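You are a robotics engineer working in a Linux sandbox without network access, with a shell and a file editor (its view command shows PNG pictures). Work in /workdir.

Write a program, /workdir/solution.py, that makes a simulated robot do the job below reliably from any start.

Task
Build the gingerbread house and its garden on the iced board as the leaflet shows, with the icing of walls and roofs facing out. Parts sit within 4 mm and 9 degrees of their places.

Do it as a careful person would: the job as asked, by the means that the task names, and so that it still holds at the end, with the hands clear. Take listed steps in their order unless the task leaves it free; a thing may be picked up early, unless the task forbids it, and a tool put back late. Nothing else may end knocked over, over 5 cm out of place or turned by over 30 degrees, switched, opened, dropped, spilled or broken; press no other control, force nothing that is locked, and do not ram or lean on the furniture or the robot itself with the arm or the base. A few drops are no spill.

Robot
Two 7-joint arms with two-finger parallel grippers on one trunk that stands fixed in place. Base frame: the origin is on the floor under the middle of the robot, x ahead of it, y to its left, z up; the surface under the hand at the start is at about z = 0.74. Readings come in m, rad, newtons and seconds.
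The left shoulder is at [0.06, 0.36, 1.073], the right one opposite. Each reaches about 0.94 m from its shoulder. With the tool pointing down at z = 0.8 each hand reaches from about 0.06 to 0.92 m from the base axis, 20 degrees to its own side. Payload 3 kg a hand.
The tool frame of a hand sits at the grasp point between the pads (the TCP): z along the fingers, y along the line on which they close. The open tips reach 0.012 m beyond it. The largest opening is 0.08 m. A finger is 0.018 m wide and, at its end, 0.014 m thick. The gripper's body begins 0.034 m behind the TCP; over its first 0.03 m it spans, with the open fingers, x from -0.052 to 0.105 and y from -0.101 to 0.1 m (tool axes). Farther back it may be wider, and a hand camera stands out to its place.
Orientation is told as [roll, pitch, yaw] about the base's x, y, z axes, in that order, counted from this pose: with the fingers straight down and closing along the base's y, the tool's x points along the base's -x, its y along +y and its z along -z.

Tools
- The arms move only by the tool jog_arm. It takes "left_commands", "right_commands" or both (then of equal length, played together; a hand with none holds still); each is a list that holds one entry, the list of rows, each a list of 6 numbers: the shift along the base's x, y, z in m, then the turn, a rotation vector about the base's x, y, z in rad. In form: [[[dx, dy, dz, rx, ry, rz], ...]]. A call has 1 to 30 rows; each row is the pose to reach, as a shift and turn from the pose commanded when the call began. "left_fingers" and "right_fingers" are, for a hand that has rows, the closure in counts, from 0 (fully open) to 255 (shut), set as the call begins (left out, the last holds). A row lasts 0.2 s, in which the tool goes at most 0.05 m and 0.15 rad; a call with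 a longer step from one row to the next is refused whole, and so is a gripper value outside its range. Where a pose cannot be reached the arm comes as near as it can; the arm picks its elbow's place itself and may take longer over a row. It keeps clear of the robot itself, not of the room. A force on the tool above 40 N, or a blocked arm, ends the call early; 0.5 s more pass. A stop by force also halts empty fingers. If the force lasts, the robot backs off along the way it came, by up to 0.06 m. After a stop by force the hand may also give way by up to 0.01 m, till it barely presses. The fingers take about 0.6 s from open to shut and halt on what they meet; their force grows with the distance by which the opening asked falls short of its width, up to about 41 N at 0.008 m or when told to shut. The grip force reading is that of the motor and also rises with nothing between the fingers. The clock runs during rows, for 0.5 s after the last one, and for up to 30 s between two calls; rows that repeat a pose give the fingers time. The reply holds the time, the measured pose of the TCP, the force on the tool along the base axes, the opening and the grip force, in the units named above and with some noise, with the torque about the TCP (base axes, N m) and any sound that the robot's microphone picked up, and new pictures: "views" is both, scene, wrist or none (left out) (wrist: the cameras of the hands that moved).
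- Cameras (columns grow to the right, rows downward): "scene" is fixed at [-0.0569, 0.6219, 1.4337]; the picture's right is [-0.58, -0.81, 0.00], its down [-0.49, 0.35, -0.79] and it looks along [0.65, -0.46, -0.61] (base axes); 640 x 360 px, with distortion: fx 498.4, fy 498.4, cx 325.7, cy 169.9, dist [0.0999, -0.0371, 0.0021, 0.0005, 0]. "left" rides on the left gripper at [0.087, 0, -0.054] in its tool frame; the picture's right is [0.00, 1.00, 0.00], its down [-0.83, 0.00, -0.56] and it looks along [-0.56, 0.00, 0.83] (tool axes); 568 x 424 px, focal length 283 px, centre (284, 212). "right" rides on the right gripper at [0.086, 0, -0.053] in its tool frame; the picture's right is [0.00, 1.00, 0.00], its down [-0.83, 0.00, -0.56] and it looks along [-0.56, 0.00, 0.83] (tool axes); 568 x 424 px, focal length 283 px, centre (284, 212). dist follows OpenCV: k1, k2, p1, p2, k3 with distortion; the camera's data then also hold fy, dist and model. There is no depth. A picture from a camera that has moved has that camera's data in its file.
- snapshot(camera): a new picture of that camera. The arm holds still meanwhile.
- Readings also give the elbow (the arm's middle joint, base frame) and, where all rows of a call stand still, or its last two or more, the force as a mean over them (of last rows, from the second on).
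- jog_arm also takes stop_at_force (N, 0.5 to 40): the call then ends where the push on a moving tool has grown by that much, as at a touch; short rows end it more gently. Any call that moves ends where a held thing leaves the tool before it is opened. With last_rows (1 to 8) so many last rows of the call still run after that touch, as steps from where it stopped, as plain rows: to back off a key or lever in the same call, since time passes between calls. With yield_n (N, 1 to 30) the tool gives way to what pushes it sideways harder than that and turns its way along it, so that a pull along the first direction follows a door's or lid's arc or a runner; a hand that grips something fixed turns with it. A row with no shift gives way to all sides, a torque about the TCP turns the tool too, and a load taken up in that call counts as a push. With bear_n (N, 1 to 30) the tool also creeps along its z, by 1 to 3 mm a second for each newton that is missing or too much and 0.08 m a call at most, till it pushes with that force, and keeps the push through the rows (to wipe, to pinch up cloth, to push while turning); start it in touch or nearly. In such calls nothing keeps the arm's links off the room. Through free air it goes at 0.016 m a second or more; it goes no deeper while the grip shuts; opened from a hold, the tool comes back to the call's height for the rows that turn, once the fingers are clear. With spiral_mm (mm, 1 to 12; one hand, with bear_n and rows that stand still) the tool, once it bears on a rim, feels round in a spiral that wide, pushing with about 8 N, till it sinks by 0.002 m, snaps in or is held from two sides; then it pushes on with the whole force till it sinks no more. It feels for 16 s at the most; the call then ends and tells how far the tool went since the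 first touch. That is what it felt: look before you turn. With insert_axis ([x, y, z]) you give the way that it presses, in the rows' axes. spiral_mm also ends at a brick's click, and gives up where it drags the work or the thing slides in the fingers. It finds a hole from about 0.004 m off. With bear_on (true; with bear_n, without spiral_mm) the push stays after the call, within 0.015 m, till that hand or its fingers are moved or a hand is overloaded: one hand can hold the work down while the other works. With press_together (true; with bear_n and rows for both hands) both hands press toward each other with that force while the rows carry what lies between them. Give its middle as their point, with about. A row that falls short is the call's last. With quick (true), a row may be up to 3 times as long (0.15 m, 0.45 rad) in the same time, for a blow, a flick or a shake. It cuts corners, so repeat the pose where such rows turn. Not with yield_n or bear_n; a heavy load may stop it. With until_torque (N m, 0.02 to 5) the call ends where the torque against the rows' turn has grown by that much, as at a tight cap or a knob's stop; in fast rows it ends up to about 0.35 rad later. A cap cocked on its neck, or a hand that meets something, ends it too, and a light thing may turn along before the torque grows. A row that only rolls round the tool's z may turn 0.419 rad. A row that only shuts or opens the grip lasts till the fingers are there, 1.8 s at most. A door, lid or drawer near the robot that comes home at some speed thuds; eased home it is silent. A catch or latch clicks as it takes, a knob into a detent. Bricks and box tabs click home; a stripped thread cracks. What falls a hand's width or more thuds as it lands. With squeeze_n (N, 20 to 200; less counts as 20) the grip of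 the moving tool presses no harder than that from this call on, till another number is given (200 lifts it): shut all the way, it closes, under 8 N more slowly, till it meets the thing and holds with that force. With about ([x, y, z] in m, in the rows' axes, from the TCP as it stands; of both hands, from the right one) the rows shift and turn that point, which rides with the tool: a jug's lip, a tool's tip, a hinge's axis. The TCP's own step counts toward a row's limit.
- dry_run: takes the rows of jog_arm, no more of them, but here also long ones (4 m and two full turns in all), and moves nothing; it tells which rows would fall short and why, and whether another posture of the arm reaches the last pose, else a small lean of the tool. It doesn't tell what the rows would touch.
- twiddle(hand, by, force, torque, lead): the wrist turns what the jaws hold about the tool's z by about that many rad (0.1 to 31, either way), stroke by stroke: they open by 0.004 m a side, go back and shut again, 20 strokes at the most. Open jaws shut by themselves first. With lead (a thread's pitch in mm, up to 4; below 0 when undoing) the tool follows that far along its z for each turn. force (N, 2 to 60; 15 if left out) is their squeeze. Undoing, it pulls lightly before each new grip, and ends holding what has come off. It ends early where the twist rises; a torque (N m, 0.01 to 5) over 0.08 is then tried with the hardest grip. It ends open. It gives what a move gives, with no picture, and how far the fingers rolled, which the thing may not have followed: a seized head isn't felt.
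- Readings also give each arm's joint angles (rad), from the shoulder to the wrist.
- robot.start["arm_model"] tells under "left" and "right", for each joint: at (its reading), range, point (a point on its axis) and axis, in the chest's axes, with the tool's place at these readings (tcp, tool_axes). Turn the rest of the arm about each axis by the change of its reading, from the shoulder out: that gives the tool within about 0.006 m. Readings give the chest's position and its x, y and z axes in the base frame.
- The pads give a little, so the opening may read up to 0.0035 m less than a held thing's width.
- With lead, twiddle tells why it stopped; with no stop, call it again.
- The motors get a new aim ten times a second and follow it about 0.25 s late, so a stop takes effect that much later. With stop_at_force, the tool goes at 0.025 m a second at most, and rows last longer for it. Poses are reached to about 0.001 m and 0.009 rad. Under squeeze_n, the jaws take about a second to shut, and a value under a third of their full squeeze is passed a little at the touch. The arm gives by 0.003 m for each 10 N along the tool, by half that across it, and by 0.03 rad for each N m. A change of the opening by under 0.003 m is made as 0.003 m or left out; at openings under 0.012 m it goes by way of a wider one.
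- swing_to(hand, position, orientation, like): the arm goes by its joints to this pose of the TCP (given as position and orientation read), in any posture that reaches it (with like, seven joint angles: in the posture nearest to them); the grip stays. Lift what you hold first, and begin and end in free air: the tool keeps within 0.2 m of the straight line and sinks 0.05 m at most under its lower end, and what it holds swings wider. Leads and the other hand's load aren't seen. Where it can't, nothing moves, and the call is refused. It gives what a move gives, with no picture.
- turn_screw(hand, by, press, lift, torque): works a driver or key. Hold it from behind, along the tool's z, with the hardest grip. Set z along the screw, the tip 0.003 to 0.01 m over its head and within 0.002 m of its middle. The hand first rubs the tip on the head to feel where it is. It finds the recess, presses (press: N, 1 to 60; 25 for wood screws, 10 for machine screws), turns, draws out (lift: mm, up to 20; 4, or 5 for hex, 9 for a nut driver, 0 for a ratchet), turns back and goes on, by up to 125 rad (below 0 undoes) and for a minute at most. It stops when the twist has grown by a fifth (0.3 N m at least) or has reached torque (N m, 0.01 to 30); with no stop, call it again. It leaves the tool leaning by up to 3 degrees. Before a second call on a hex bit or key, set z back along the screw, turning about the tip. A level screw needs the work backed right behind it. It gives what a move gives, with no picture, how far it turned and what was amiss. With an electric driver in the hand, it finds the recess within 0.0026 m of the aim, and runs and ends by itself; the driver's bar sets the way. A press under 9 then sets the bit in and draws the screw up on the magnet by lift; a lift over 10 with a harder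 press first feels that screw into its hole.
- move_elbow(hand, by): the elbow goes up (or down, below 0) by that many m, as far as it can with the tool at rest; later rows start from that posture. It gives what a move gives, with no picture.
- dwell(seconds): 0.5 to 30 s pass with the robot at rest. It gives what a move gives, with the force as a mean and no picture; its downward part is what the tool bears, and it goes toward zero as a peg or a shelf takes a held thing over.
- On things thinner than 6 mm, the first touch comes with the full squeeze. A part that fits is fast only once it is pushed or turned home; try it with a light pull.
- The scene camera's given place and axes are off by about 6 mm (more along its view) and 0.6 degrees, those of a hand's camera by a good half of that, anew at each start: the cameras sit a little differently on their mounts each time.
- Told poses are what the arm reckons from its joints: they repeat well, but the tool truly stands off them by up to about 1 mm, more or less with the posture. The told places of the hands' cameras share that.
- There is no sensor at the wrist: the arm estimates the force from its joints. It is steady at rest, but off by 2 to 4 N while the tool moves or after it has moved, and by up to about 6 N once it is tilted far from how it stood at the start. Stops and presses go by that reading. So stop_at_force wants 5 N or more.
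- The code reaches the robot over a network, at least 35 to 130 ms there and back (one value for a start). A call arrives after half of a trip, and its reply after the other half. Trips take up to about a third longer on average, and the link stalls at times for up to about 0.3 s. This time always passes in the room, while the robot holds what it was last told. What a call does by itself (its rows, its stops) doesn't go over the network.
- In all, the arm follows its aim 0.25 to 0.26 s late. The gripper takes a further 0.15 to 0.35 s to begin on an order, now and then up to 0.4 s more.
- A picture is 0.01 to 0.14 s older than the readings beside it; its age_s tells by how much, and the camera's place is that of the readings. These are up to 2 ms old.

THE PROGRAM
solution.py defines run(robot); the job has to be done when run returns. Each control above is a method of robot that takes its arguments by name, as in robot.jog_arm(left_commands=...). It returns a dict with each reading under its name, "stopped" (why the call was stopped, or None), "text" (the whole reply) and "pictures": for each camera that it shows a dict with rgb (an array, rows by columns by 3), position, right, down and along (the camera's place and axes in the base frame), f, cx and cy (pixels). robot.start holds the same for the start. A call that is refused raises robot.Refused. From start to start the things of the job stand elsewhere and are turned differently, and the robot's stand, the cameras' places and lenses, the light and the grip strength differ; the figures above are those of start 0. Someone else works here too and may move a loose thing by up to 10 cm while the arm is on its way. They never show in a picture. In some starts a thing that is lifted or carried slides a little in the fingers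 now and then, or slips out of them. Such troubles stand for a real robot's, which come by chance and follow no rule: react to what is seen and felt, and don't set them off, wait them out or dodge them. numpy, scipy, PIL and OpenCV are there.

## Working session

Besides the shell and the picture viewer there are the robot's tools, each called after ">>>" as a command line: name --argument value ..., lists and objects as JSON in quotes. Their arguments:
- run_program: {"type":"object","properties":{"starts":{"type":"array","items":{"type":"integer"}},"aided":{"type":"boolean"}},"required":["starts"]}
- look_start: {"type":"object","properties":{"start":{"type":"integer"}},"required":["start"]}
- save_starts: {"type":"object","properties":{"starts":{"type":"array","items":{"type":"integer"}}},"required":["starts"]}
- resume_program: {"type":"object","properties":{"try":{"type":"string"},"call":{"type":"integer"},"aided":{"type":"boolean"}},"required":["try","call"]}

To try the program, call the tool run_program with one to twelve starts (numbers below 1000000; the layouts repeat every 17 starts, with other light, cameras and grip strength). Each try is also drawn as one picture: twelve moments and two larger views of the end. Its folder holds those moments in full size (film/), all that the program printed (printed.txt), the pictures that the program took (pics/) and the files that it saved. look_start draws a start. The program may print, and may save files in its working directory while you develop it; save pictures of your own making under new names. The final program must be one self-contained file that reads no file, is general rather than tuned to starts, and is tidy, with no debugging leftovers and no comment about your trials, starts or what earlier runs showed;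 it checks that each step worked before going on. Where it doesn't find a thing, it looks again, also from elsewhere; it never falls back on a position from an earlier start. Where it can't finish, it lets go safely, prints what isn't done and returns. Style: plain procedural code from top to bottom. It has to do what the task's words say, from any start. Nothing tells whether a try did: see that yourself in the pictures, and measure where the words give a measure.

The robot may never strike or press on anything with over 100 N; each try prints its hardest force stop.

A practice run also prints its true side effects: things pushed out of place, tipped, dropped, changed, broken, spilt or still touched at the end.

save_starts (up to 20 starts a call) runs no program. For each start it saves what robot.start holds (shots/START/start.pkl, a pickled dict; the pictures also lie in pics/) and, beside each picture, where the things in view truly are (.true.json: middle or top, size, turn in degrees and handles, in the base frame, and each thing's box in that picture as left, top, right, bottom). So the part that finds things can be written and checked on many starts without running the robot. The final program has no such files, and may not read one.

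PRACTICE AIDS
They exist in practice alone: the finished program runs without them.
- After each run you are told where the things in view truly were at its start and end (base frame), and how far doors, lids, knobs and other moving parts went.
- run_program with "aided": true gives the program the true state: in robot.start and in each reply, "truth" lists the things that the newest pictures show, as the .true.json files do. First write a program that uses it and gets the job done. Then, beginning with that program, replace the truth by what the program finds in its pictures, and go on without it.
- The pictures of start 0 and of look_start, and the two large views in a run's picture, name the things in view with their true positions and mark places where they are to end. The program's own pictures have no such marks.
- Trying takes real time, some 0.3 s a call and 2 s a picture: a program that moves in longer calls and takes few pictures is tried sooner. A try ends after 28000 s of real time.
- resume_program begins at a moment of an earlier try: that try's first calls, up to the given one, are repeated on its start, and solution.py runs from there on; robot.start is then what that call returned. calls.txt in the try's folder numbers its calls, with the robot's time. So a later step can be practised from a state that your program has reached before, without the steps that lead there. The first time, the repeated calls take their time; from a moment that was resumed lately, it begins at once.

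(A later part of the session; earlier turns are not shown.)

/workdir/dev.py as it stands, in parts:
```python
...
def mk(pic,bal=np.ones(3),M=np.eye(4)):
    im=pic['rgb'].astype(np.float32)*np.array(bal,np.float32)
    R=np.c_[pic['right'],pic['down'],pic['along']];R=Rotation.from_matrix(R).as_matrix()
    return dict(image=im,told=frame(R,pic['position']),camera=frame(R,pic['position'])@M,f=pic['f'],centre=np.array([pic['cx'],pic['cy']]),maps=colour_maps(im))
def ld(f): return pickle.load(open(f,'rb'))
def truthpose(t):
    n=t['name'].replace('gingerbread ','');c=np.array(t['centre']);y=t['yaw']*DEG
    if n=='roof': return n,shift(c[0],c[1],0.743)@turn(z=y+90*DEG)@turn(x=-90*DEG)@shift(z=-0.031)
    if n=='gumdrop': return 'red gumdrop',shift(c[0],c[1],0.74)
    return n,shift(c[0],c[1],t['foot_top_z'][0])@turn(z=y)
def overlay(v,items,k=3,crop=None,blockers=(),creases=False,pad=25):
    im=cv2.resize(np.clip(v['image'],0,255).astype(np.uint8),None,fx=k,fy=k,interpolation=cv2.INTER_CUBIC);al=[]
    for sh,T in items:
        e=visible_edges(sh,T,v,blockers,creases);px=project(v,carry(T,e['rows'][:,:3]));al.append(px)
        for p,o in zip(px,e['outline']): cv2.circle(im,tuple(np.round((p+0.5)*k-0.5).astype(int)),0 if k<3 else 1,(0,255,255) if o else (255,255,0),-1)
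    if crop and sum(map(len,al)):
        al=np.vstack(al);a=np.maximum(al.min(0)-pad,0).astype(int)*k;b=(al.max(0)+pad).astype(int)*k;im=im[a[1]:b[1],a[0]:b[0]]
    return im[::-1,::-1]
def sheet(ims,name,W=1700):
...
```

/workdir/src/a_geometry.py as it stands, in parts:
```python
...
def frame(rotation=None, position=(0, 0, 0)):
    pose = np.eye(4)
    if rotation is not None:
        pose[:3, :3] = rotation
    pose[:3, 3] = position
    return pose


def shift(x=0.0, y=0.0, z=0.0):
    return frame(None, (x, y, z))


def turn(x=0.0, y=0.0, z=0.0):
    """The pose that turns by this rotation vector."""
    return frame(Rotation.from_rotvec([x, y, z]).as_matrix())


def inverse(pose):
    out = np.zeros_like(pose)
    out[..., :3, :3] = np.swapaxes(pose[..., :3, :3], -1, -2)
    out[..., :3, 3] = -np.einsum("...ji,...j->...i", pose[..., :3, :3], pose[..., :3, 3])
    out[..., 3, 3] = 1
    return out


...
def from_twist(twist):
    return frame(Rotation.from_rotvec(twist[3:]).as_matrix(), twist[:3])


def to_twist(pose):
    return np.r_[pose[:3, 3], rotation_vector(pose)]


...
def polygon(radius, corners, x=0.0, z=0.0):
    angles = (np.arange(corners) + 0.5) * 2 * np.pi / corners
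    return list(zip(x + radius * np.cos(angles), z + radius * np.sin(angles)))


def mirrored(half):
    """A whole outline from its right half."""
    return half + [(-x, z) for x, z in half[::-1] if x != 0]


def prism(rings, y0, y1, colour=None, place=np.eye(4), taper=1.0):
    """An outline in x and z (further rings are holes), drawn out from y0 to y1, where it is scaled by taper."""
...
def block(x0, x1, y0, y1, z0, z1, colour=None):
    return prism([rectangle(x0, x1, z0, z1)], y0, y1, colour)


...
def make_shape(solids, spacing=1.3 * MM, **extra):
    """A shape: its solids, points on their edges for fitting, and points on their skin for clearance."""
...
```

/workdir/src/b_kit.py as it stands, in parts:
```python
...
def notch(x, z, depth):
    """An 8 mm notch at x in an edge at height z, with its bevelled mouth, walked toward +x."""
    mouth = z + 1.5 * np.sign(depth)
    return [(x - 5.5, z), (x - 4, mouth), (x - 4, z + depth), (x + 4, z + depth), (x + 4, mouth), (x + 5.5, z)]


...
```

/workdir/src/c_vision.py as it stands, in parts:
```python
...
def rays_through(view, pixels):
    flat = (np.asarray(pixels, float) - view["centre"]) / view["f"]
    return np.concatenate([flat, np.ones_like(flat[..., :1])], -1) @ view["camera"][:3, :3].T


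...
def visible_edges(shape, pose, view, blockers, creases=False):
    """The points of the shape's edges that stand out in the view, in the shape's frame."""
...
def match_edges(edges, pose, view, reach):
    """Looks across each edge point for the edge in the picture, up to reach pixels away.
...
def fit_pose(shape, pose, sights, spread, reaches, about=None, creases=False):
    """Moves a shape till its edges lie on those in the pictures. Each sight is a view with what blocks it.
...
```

View /workdir/pics/a.png

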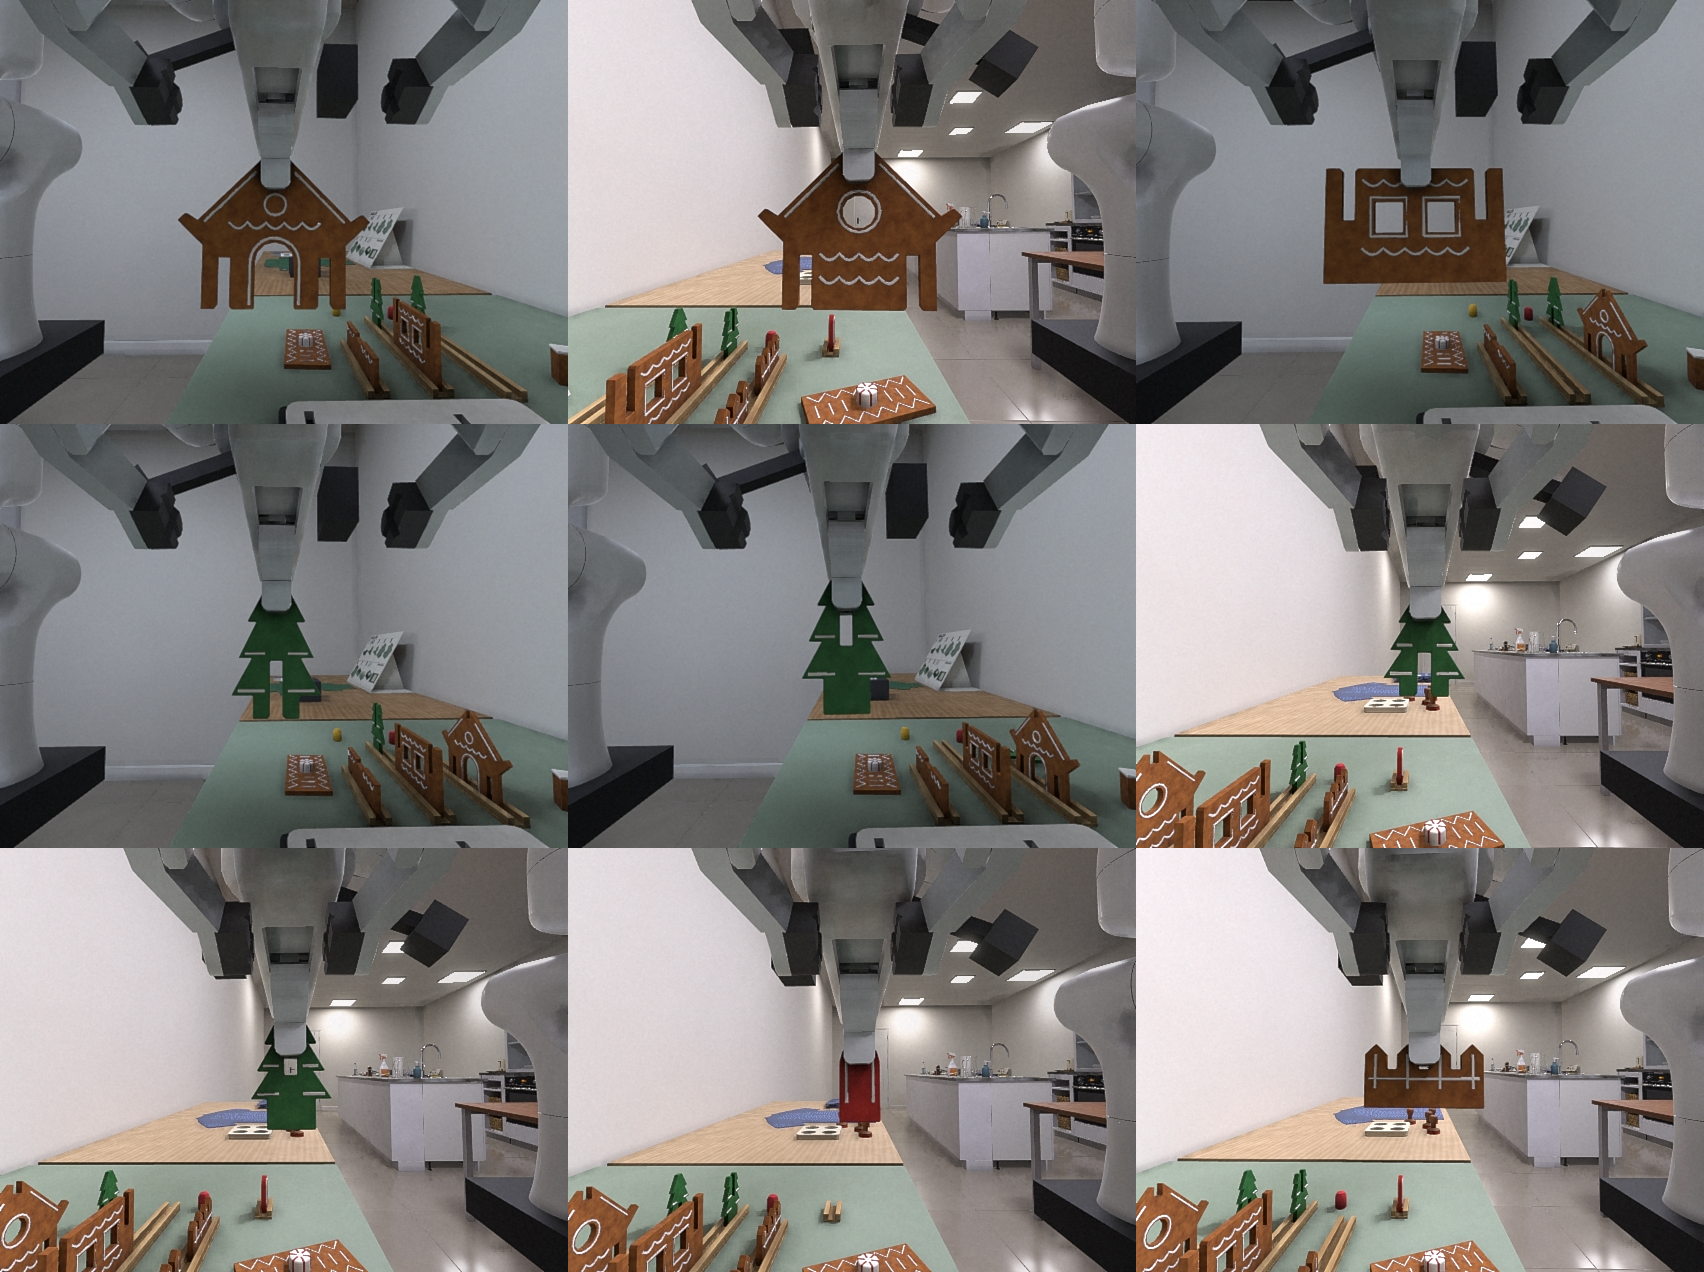

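```bash
cd /workdir; cat > t2.py <<'E'
exec(open('dev.py').read())
ims=[]
for n,sh,h,top in (('gableD','door gable','left',103),('gableW','window gable','right',103),('wall','side wall','left',74),('tip1','tall fir tip','left',92),('foot1','tall fir foot','left',87),('tip2','short fir tip','right',66),('foot2','short fir foot','right',65),('door','door','right',50),('fence','fence','right',40)):
    d=ld(f'runs/005_start0/{n}_a.pkl')
    v=mk(d['pic'],[1.08,1,0.96] if h=='left' else [0.96,1,0.98])
    p=np.array(d['r'][h+'_position']);best=None
    for dz in (8,14,20):
      for dx in (-5,0,5):
        T=shift(p[0]+dx*MM,p[1],p[2]-(top-dz)*MM)@turn(z=0 if h=='left' else np.pi)
        t0=time.time();T,q,N=fit_pose(SHAPES[sh],T,[(v,[])],[.01]*3+[.1]*3,[10,10,6,4,3,2,2,2])
        if best is None or q>best[1]: best=T,q
    print(n,best[1],time.time()-t0,to_twist(best[0]))
    ims.append(overlay(v,[(SHAPES[sh],best[0])],4,True,pad=6))
sheet(ims,'a',W=2000)
E
python t2.py
```

```text
gableD 0.8677839851024208 0.028206348419189453 [0.5   0.121 0.876 0.015 0.008 0.019]
gableW 0.8816568047337278 0.02887701988220215 [ 0.5   -0.109  0.876 -0.003  0.001  3.126]
wall 0.9459962756052142 0.02612447738647461 [ 0.502  0.115  0.903 -0.057 -0.008  0.013]
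tip1 0.7834394904458599 0.020007848739624023 [0.5   0.119 0.89  0.043 0.003 0.028]
foot1 0.7586206896551724 0.01808929443359375 [ 0.501  0.117  0.893  0.003 -0.008  0.016]
tip2 0.75 0.014222145080566406 [ 0.502 -0.109  0.913 -0.022  0.092  3.094]
foot2 0.6640316205533597 0.01683807373046875 [ 0.5   -0.111  0.911  0.019  0.114  3.13 ]
door 0.7478260869565218 0.008270978927612305 [ 0.5   -0.109  0.922 -0.     0.04  -3.139]
fence 0.83203125 0.013442516326904297 [ 0.502 -0.107  0.931 -0.003 -0.098  3.124]
```

View /workdir/pics/a.png

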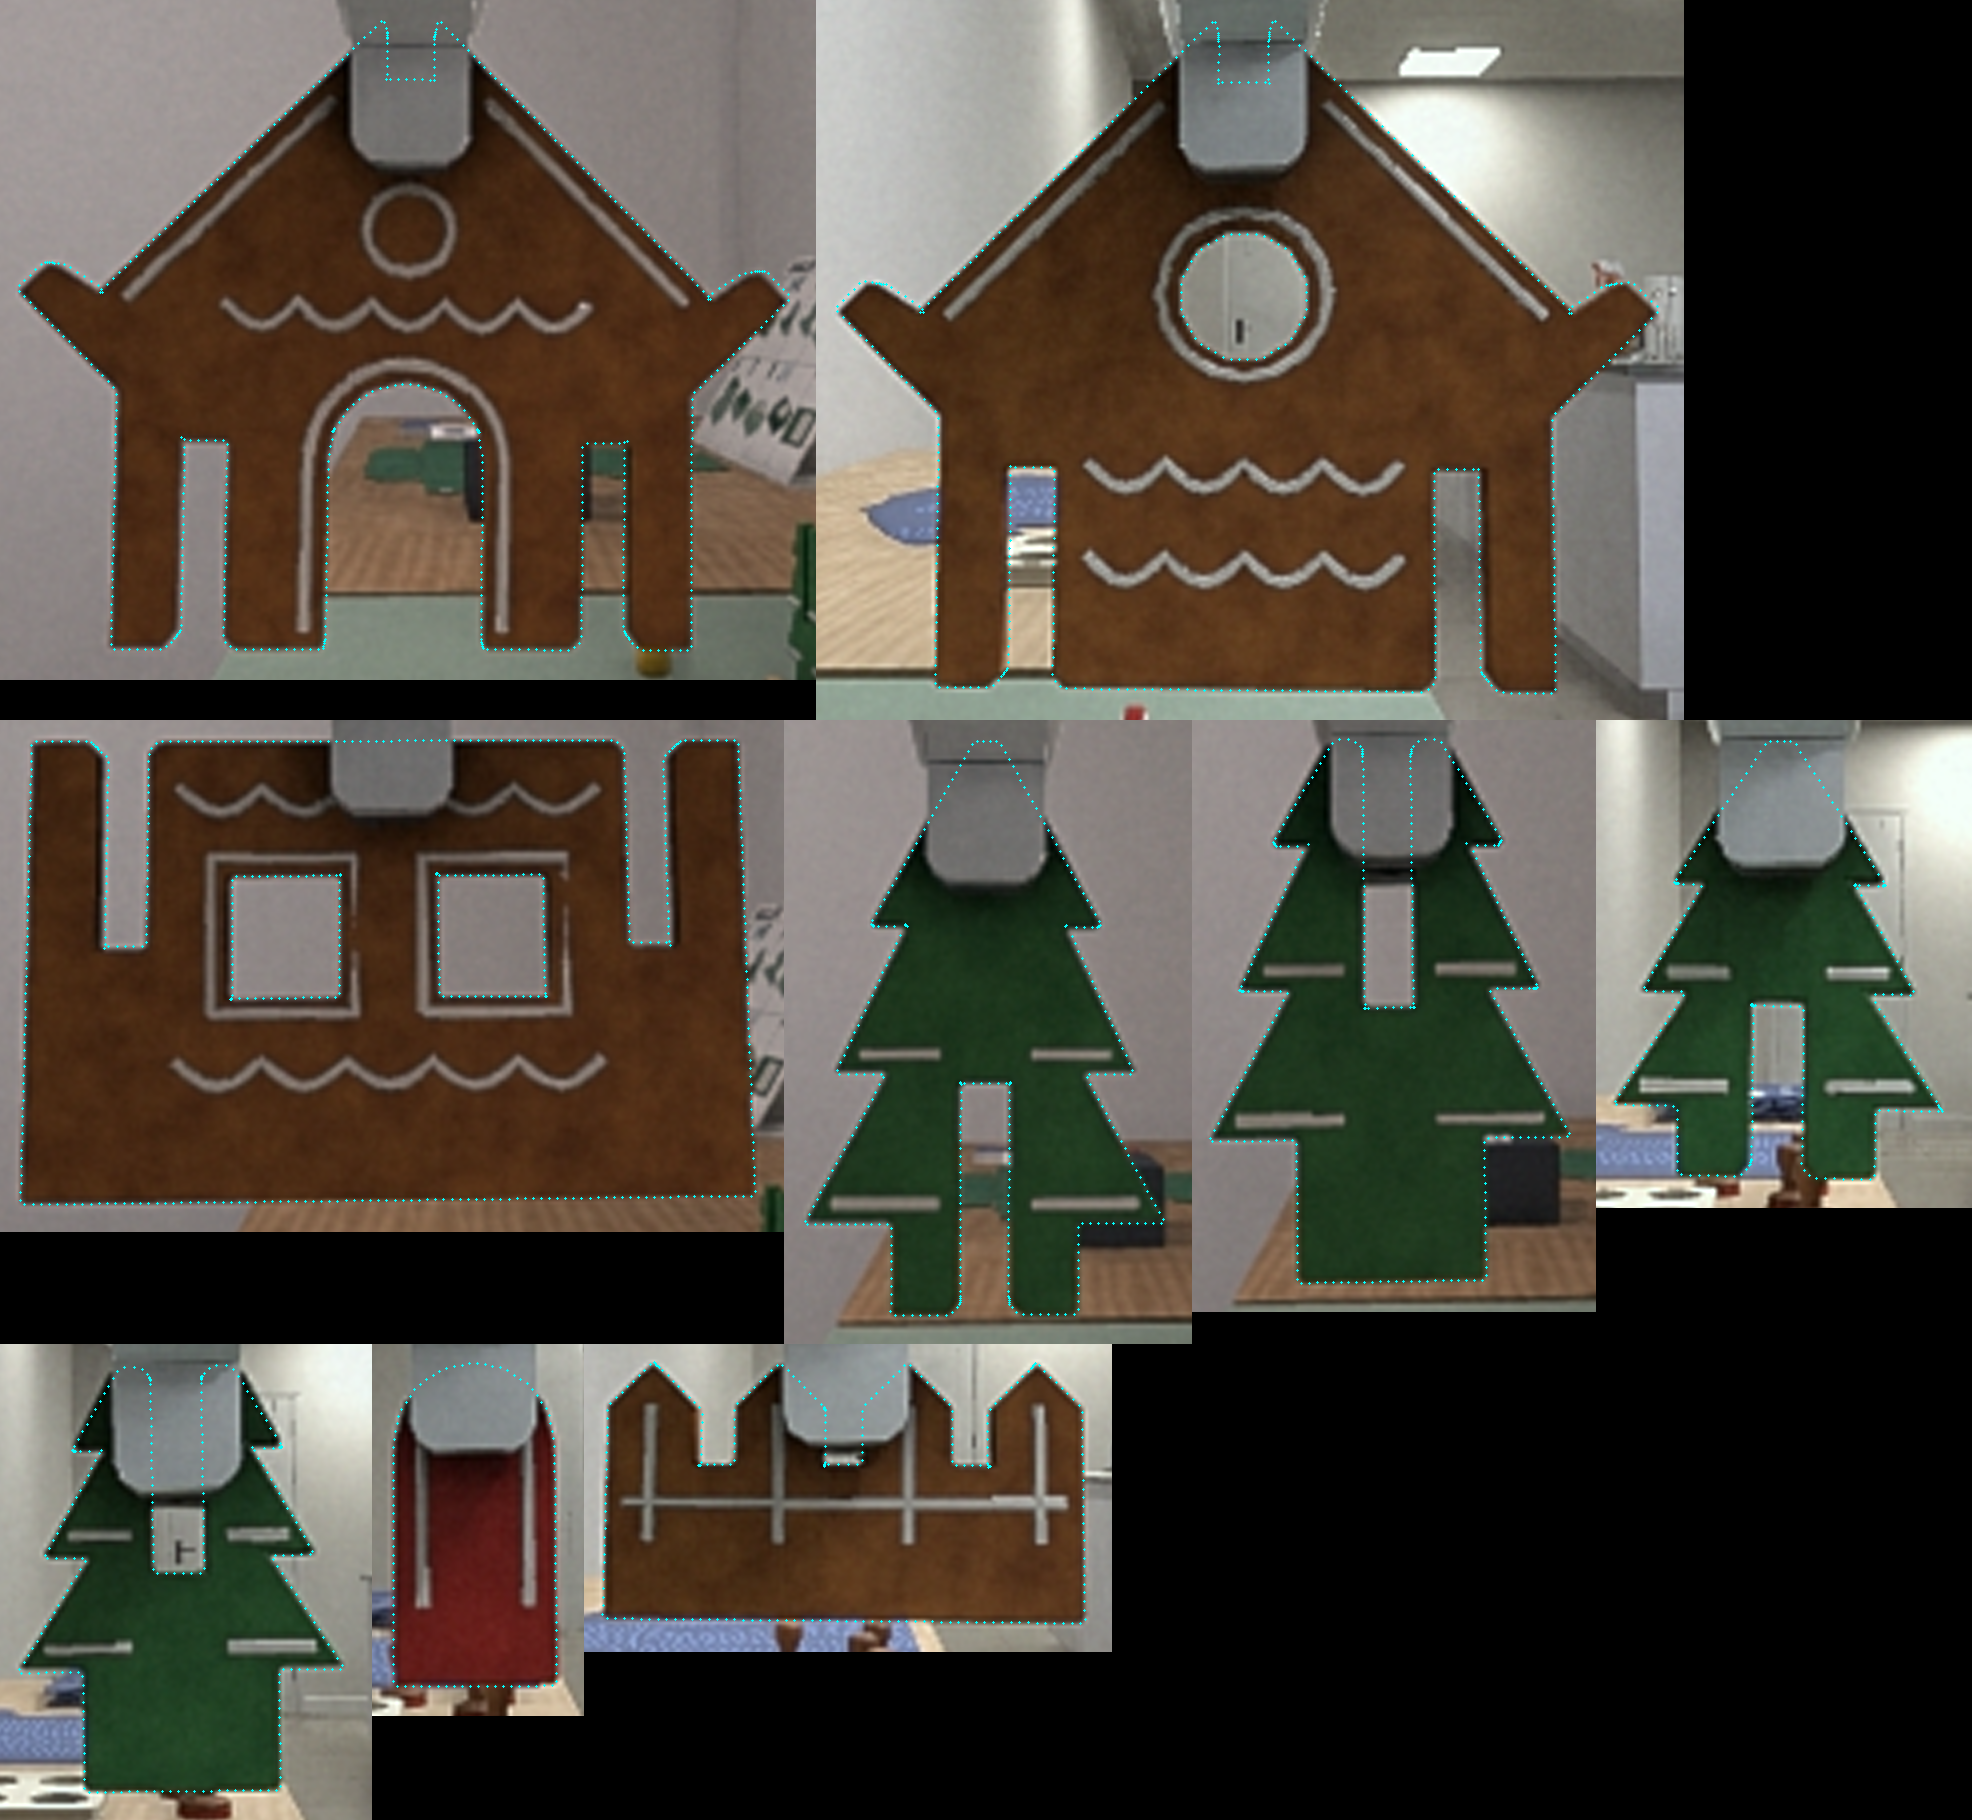

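```bash
cd /workdir; cat >> dev.py <<'E'
ML=from_twist(np.array([2.1,-1.8,3.9,-1.4,1.2,-0.6])/1000);MR=from_twist(np.array([1.1,-4.9,6.4,-3.7,2.4,1.3])/1000)
def v9(n,h):
    d=ld(f'runs/009_start59/{n}.pkl');return mk(d['pic'],[1/1.06,1,1/.965] if h=='l' else [1,1,1],ML if h=='l' else MR),d
def tool(r,h): return frame(Rotation.from_euler('xyz',r[h+'_orientation']).as_matrix()@np.diag([-1.,1,-1]),r[h+'_position'])
E
cat > t3.py <<'E'
exec(open('dev.py').read())
V={n:v9(n,'l') for n in ('rackL','rackL2','ch0','ch1','roof0')}
tr={}
for n,(v,d) in V.items():
    for t in d['truth']:
        if t['centre'][1]>0.05: tr[t['name']]=t
items=[truthpose(t) for t in tr.values()]
items.append(('yellow gumdrop',None))
def onz(v,uv,z):
    d=rays_through(v,uv);p=v['camera'][:3,3];return p+d*(z-p[2])/d[2]
v=V['ch1'][0];p=onz(v,[568-282,424-(1190-848)],0.752);items[-1]=('yellow gumdrop',shift(p[0],p[1],0.74))
v=V['rackL'][0];p=onz(v,[568-194,424-268],0.752);items=[i for i in items if i[0]!='red gumdrop']+[('red gumdrop',shift(p[0],p[1],0.74))]
ims=[]
for n,T in items:
    bl=[(SHAPES[m],S) for m,S in items if m!=n]
    T2,q,N=fit_pose(SHAPES[n],T,[(v,bl) for v,d in V.values()],[.01]*3+[.1]*3,[8,8,6,4,3,2,2,2])
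    print(n,round(q,2),(to_twist(inverse(T)@T2)*1000).round(1))
    for vn in {'chimney':['ch0','ch1'],'roof':['roof0','rackL2'],'ridge':['roof0'],'yellow gumdrop':['ch1','ch0'],'door gable':['rackL'],'tall fir foot':['ch1'],'tall fir tip':['rackL2']}.get(n,[]):
        ims.append(overlay(V[vn][0],[(SHAPES[n],T2)],5 if n in('chimney','yellow gumdrop') else 3,True,bl,True,pad=6))
sheet(ims,'a',W=2000)
E
python t3.py
```

```text
Traceback (most recent call last):
  File "/workdir/t3.py", line 5, in <module>
    for t in d['truth']:
             ~^^^^^^^^^
TypeError: 'NoneType' object is not iterable
```

View /workdir/pics/a.png

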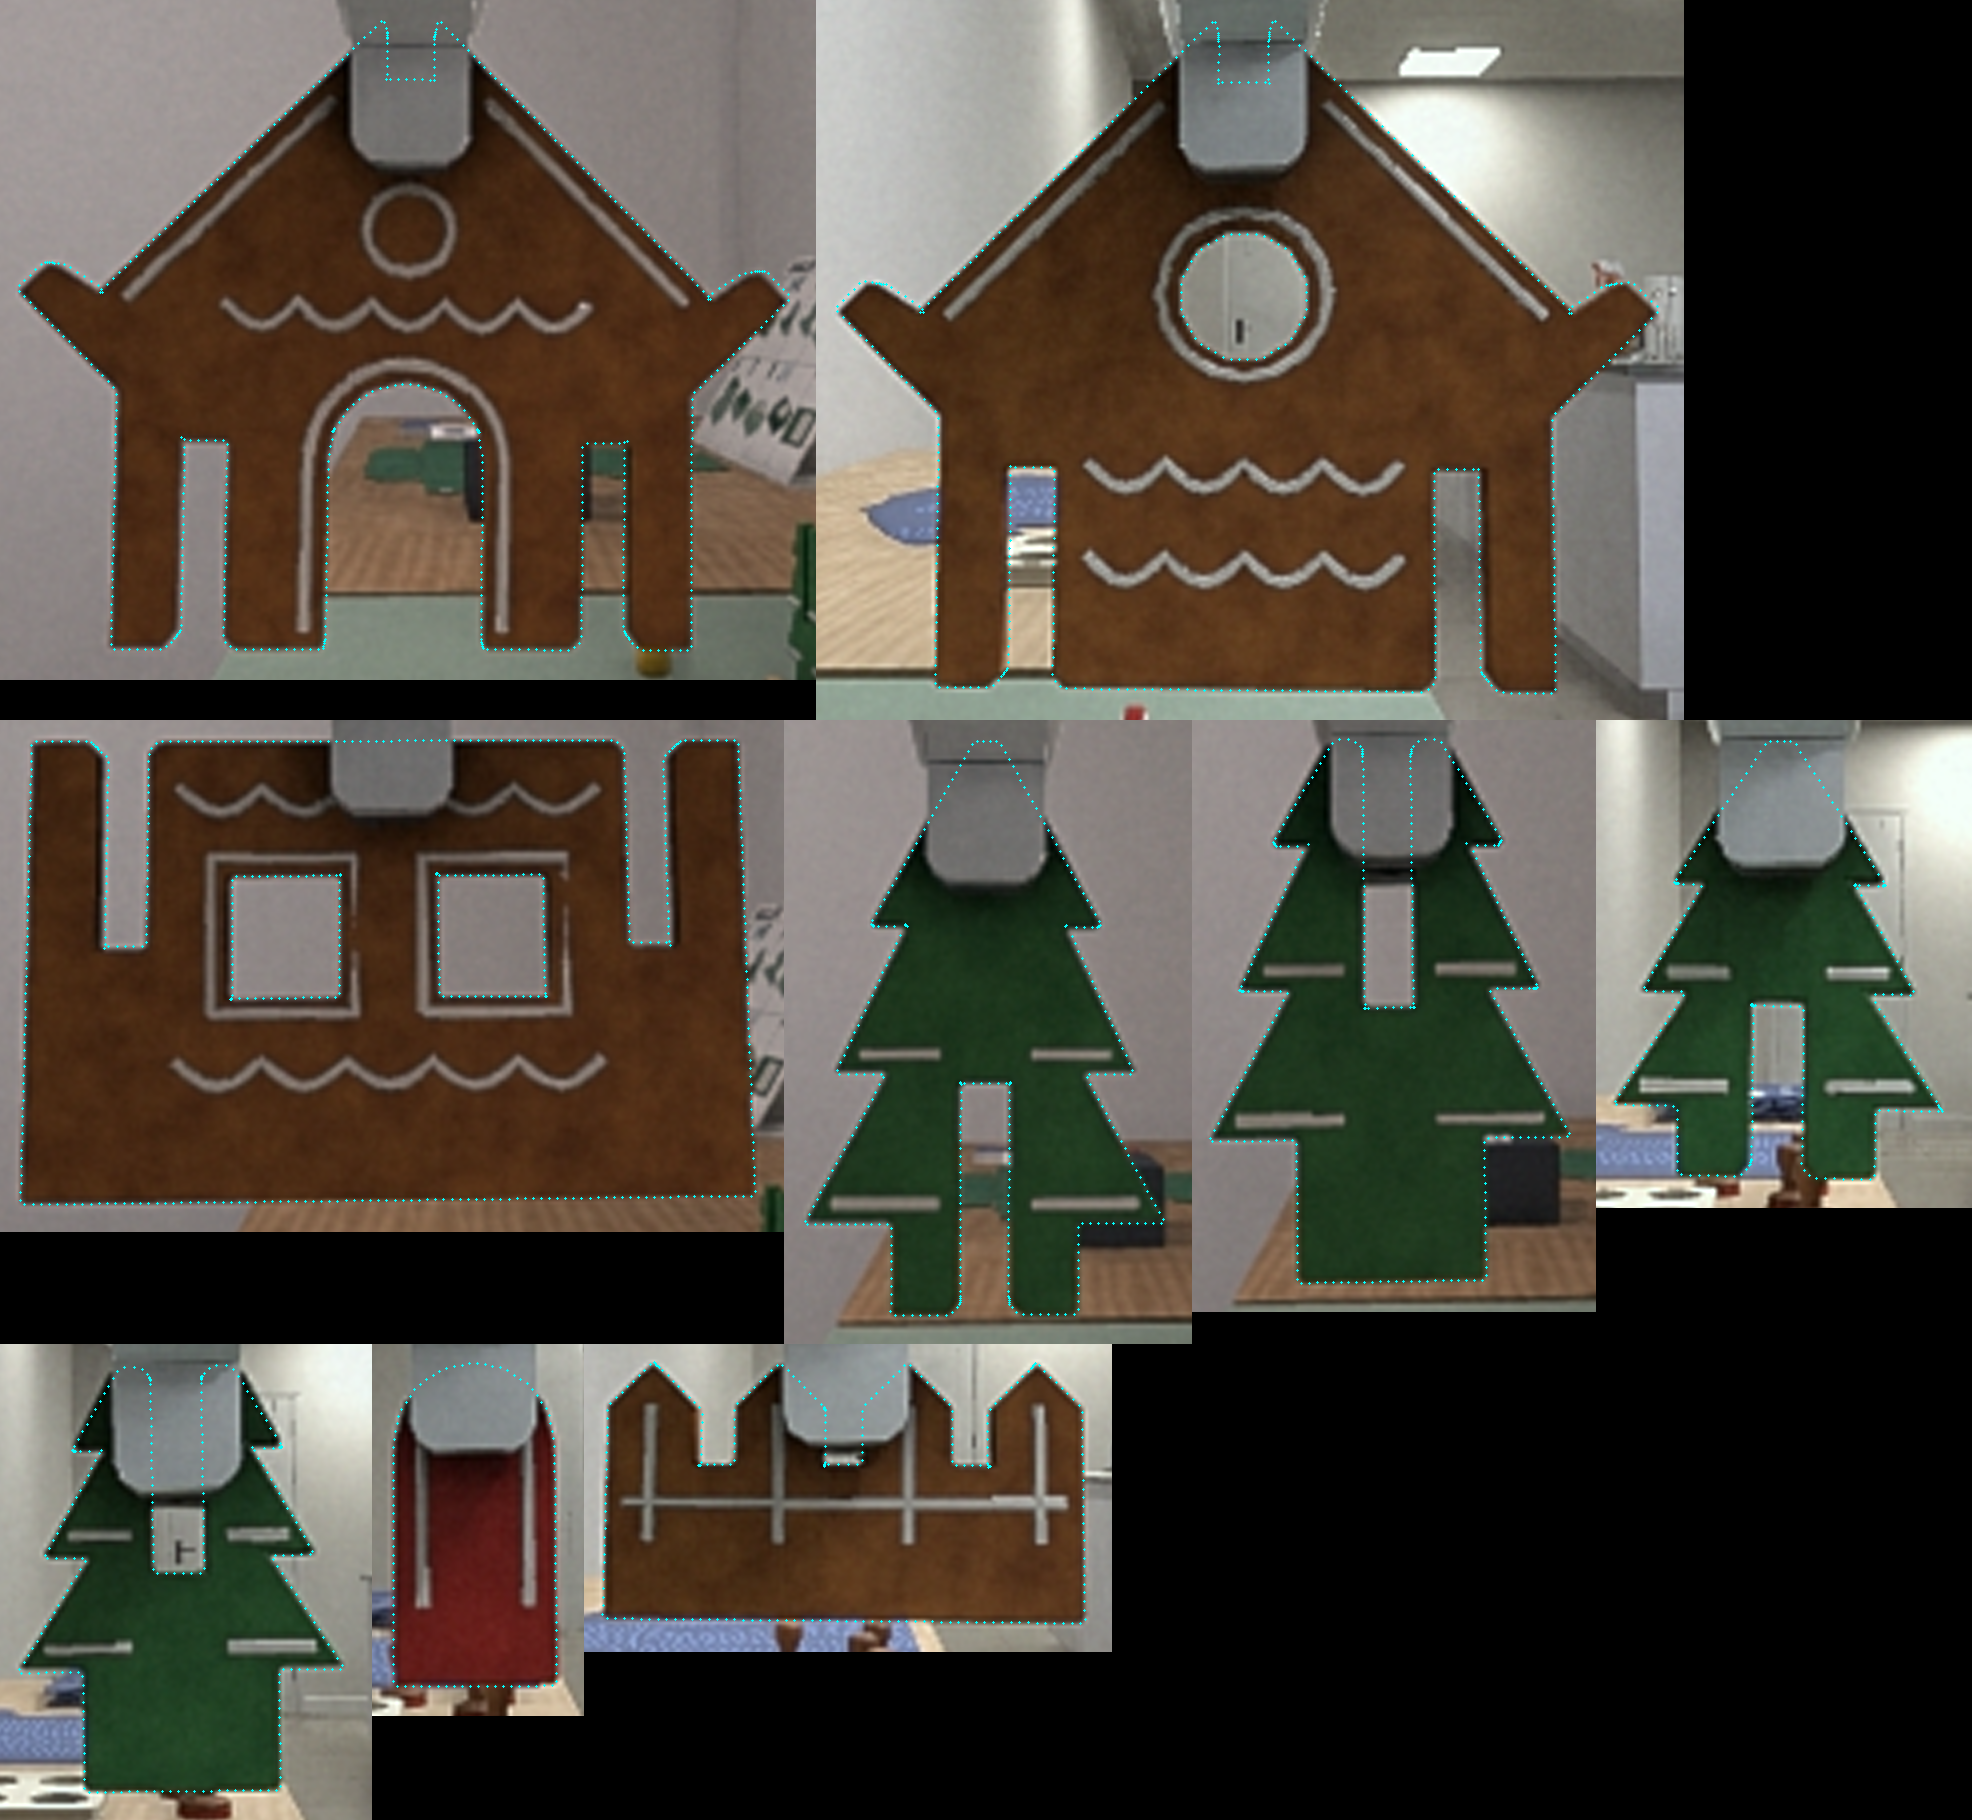

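```bash
cd /workdir; cat >> dev.py <<'E'
def truths(s):
    out=[]
    for f in glob.glob(f'/workdir/shots/{s%17}/pics/*.true.json'):
        for t in json.load(open(f))['things']:
            if not any(t['name']==o['name'] and t['centre']==o['centre'] for o in out): out.append(t)
    return out
E
python - <<'E'
s=open('t3.py').read()
s=s.replace("""for n,(v,d) in V.items():
    for t in d['truth']:
        if""","""for t in truths(8):
        if""")
open('t3.py','w').write(s)
E
rm pics/a.png; python t3.py
```

```text
side wall 0.82 [ 1.3 -0.8 -0.9 -5.7  1.7 -4.6]
door gable 0.76 [  2.4   0.6  -1.    7.9  -4.8 -13.6]
roof 0.91 [-0.2  0.2  0.3 -3.1  7.9  0.7]
ridge 0.68 [  1.2  -1.   -0.7 -20.5   5.2  -6. ]
chimney 0.74 [-2.1 -1.3 -0.9  2.4 19.4  1.8]
tall fir foot 0.68 [ 1.6  0.3 -0.4  3.4 -3.1 -5.8]
tall fir tip 0.6 [  1.7  -0.1  -0.4 -17.8  -3.1 -13.4]
yellow gumdrop 0.71 [ -0.3  -2.3   1.  -62.7  -4.3 -26.4]
red gumdrop 0.63 [ -1.9  -0.3   0.2 -18.5  42.1 149.2]
```

View /workdir/pics/a.png

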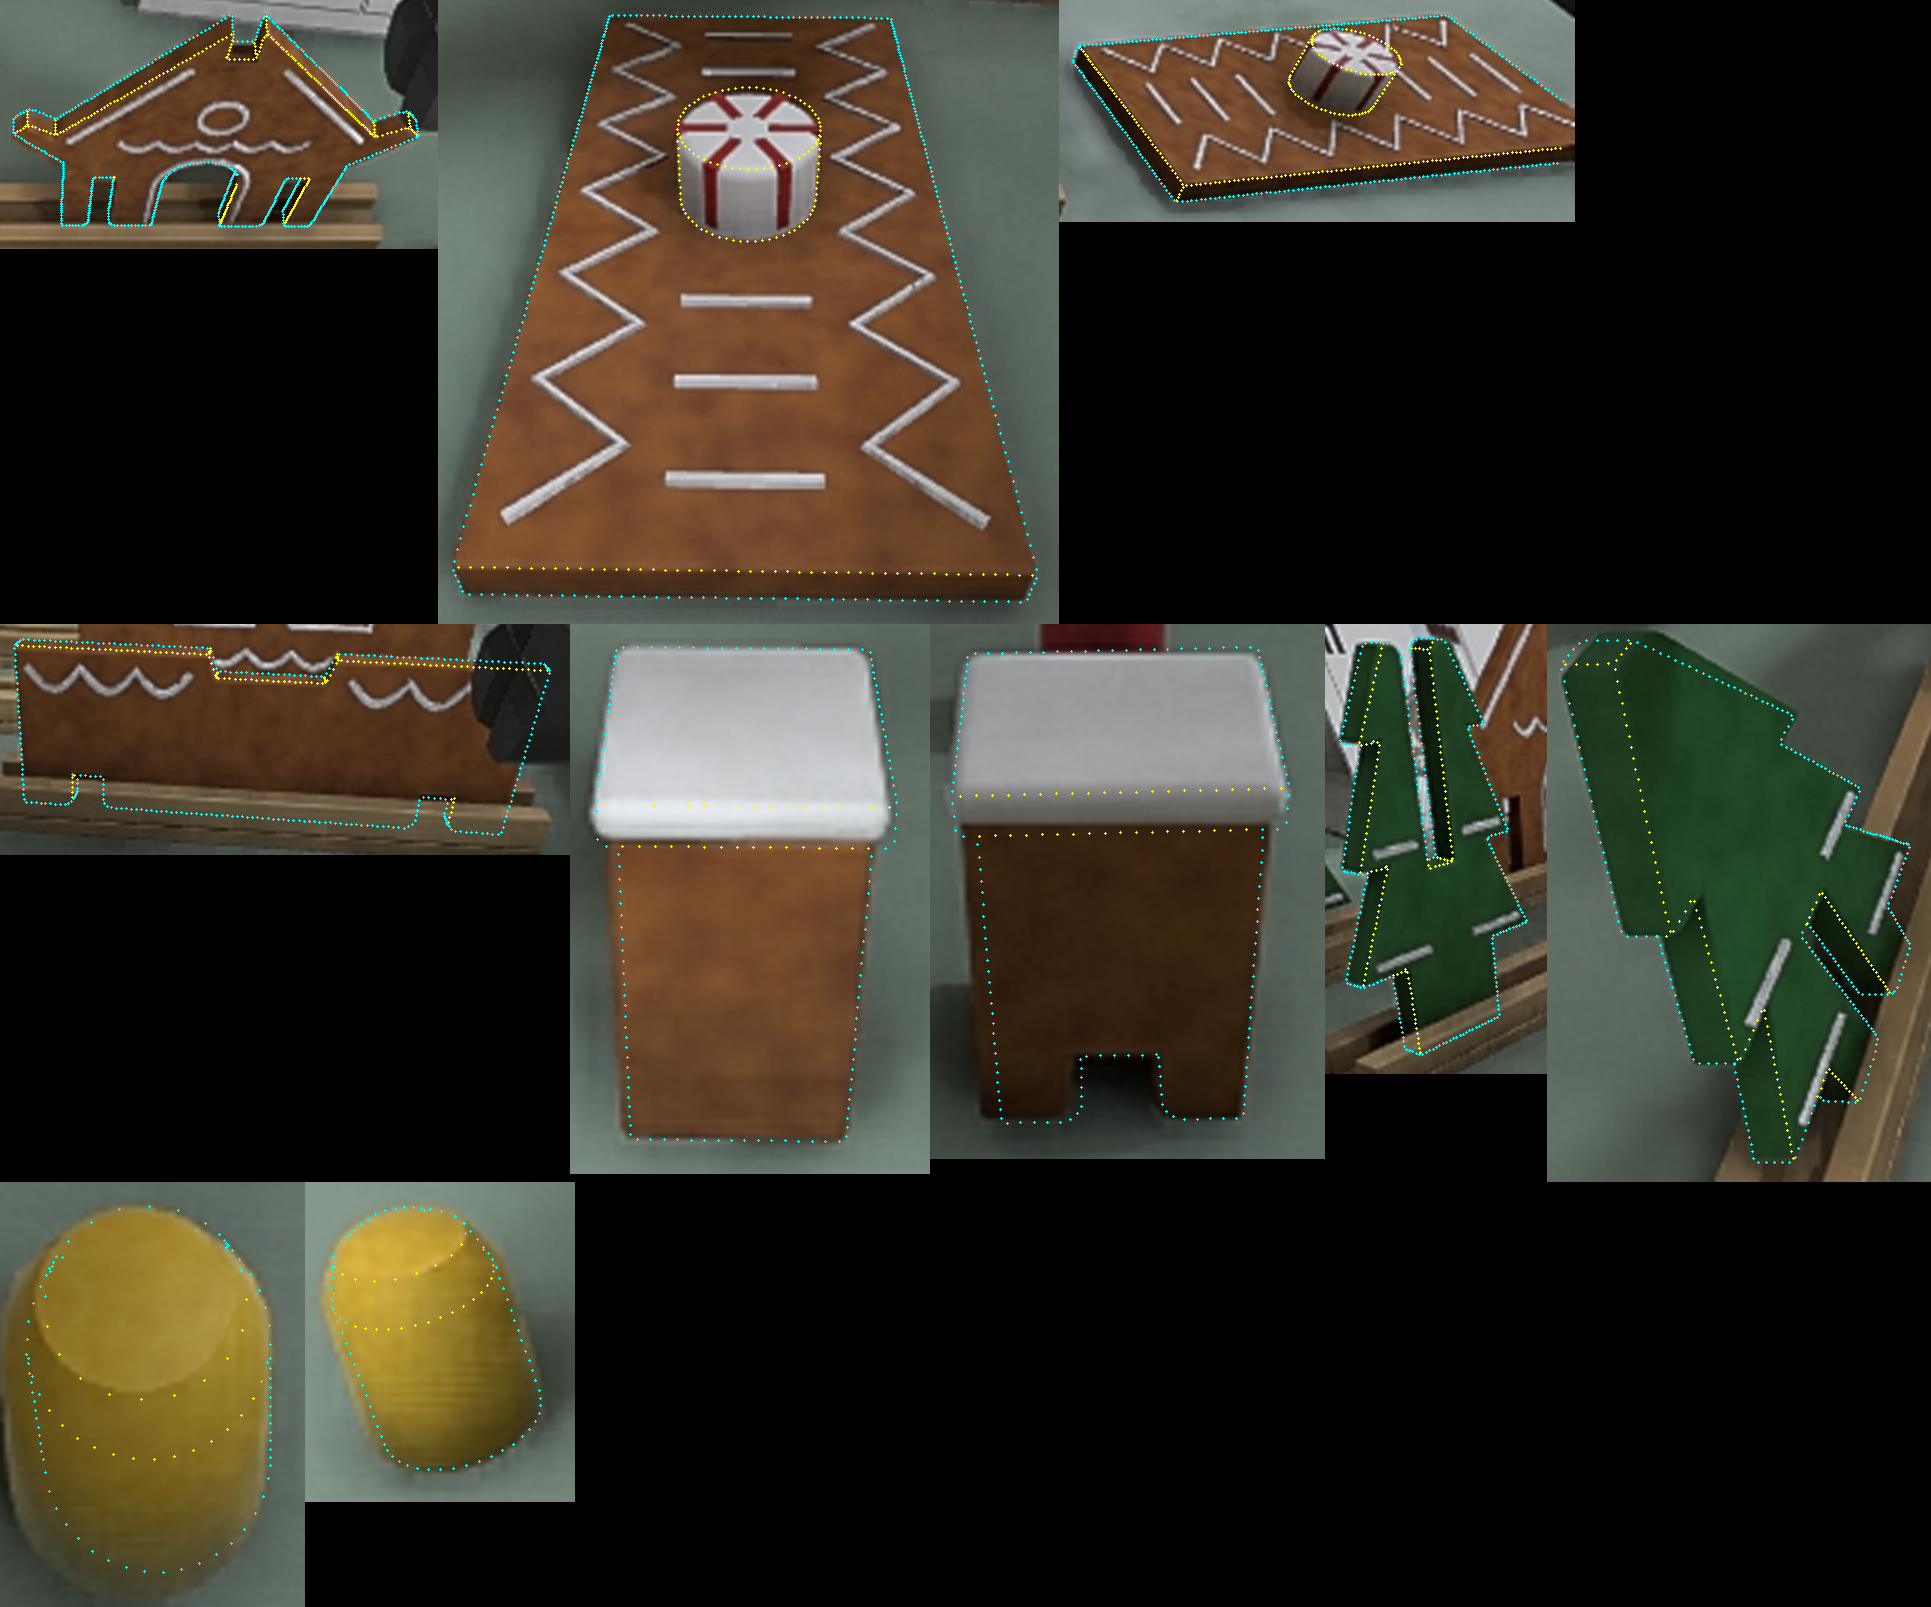

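```bash
cd /workdir; cat > t4.py <<'E'
exec(open('dev.py').read())
print([t for t in truths(8) if 'gum' in t['name']])
V={n:v9(n,'l') for n in ('rackL','rackL2','ch0','ch1','roof0')}
def onz(v,uv,z):
    d=rays_through(v,uv);p=v['camera'][:3,3];return p+d*(z-p[2])/d[2]
v=V['ch1'][0];p=onz(v,[568-282,424-(1190-848)],0.752);Y=shift(p[0],p[1],0.7395)
v=V['rackL'][0];p=onz(v,[568-194,424-268],0.752);Rd=shift(p[0],p[1],0.7395)
def cost(sh,T,names):
    T,q,N=fit_pose(sh,T,[(V[n][0],[]) for n in names],[.01]*2+[.0005]+[.001]*2+[.1],[8,6,4,3,2,2],about=shift(*T[:3,3]))
    c=[]
    for n in names:
        v=V[n][0];e=visible_edges(sh,T,v,[]);P,g,f,w=match_edges(e,T,v,3);c+=list(np.minimum(np.abs(f[w>.1]),1.5))
    return np.mean(c),T
res=[]
for r0 in (8.5,8.8,9.1):
  for r1 in (0,.4):
    for z1 in (17,18,19,20):
      for r2 in (5,5.5,6):
        for z2 in (24,):
            def g(col):
                rings=[(r0,0),(r0-r1,z1),(r2,z2)]
                return make_shape([prism([polygon(a,20)],za,zb,col,LYING,b/a) for (a,za),(b,zb) in zip(rings,rings[1:])])
            res.append((cost(g('yellow'),Y,['ch1','ch0','rackL'])[0]+cost(g('red'),Rd,['rackL2','ch0','rackL'])[0],r0,r1,z1,r2,z2))
for r in sorted(res)[:6]: print(r)
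C=[truthpose(t)[1] for t in truths(8) if 'chim' in t['name']][0]
res=[]
for a in (12.5,13,13.5):
  for b in (10.5,11,11.5):
    for c,d in ((13.5,11.5),(14,12),(13.3,11.7)):
      for zc,zt in((36,40),(36.5,40),(36,39.5)):
        sh=make_shape([prism([mirrored([(0, 9)] + notch(0, 0, 9)[3:] + [(a, 0), (a, zc), (0, zc)])], -b, b,"brown"), block(-c,c,-d,d,zc,zt, "white")])
        res.append((cost(sh,C,['ch0','ch1','roof0','rackL'])[0],a,b,c,d,zc,zt))
for r in sorted(res)[:6]: print(r)
E
python t4.py
```

```text
[{'name': 'gumdrop', 'centre': [0.62, 0.439, 0.752], 'size': [0.018, 0.018, 0.025], 'yaw': 90.0, 'tilt': 0, 'foot_top_z': [0.74, 0.765], 'box': [250, 239, 257, 250]}]
(np.float64(0.9409167844176547), 8.5, 0, 18, 5.5, 24)
(np.float64(0.9703347349353497), 8.8, 0.4, 18, 5, 24)
(np.float64(0.9759799569276236), 8.5, 0, 18, 5, 24)
(np.float64(0.9878522481319412), 8.8, 0.4, 18, 5.5, 24)
(np.float64(1.0033450755443307), 8.5, 0, 19, 6, 24)
(np.float64(1.0171265519815766), 8.5, 0, 18, 6, 24)
(np.float64(0.42734564461308305), 13, 11, 13.5, 11.5, 36, 39.5)
(np.float64(0.4351609486710187), 13, 11, 13.3, 11.7, 36, 39.5)
(np.float64(0.43758805888902574), 12.5, 11, 13.3, 11.7, 36, 39.5)
(np.float64(0.4506709556904456), 13, 10.5, 13.3, 11.7, 36, 39.5)
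(np.float64(0.46063516841840046), 13, 10.5, 13.5, 11.5, 36, 39.5)
(np.float64(0.4671996353240807), 12.5, 11, 13.5, 11.5, 36, 39.5)
```

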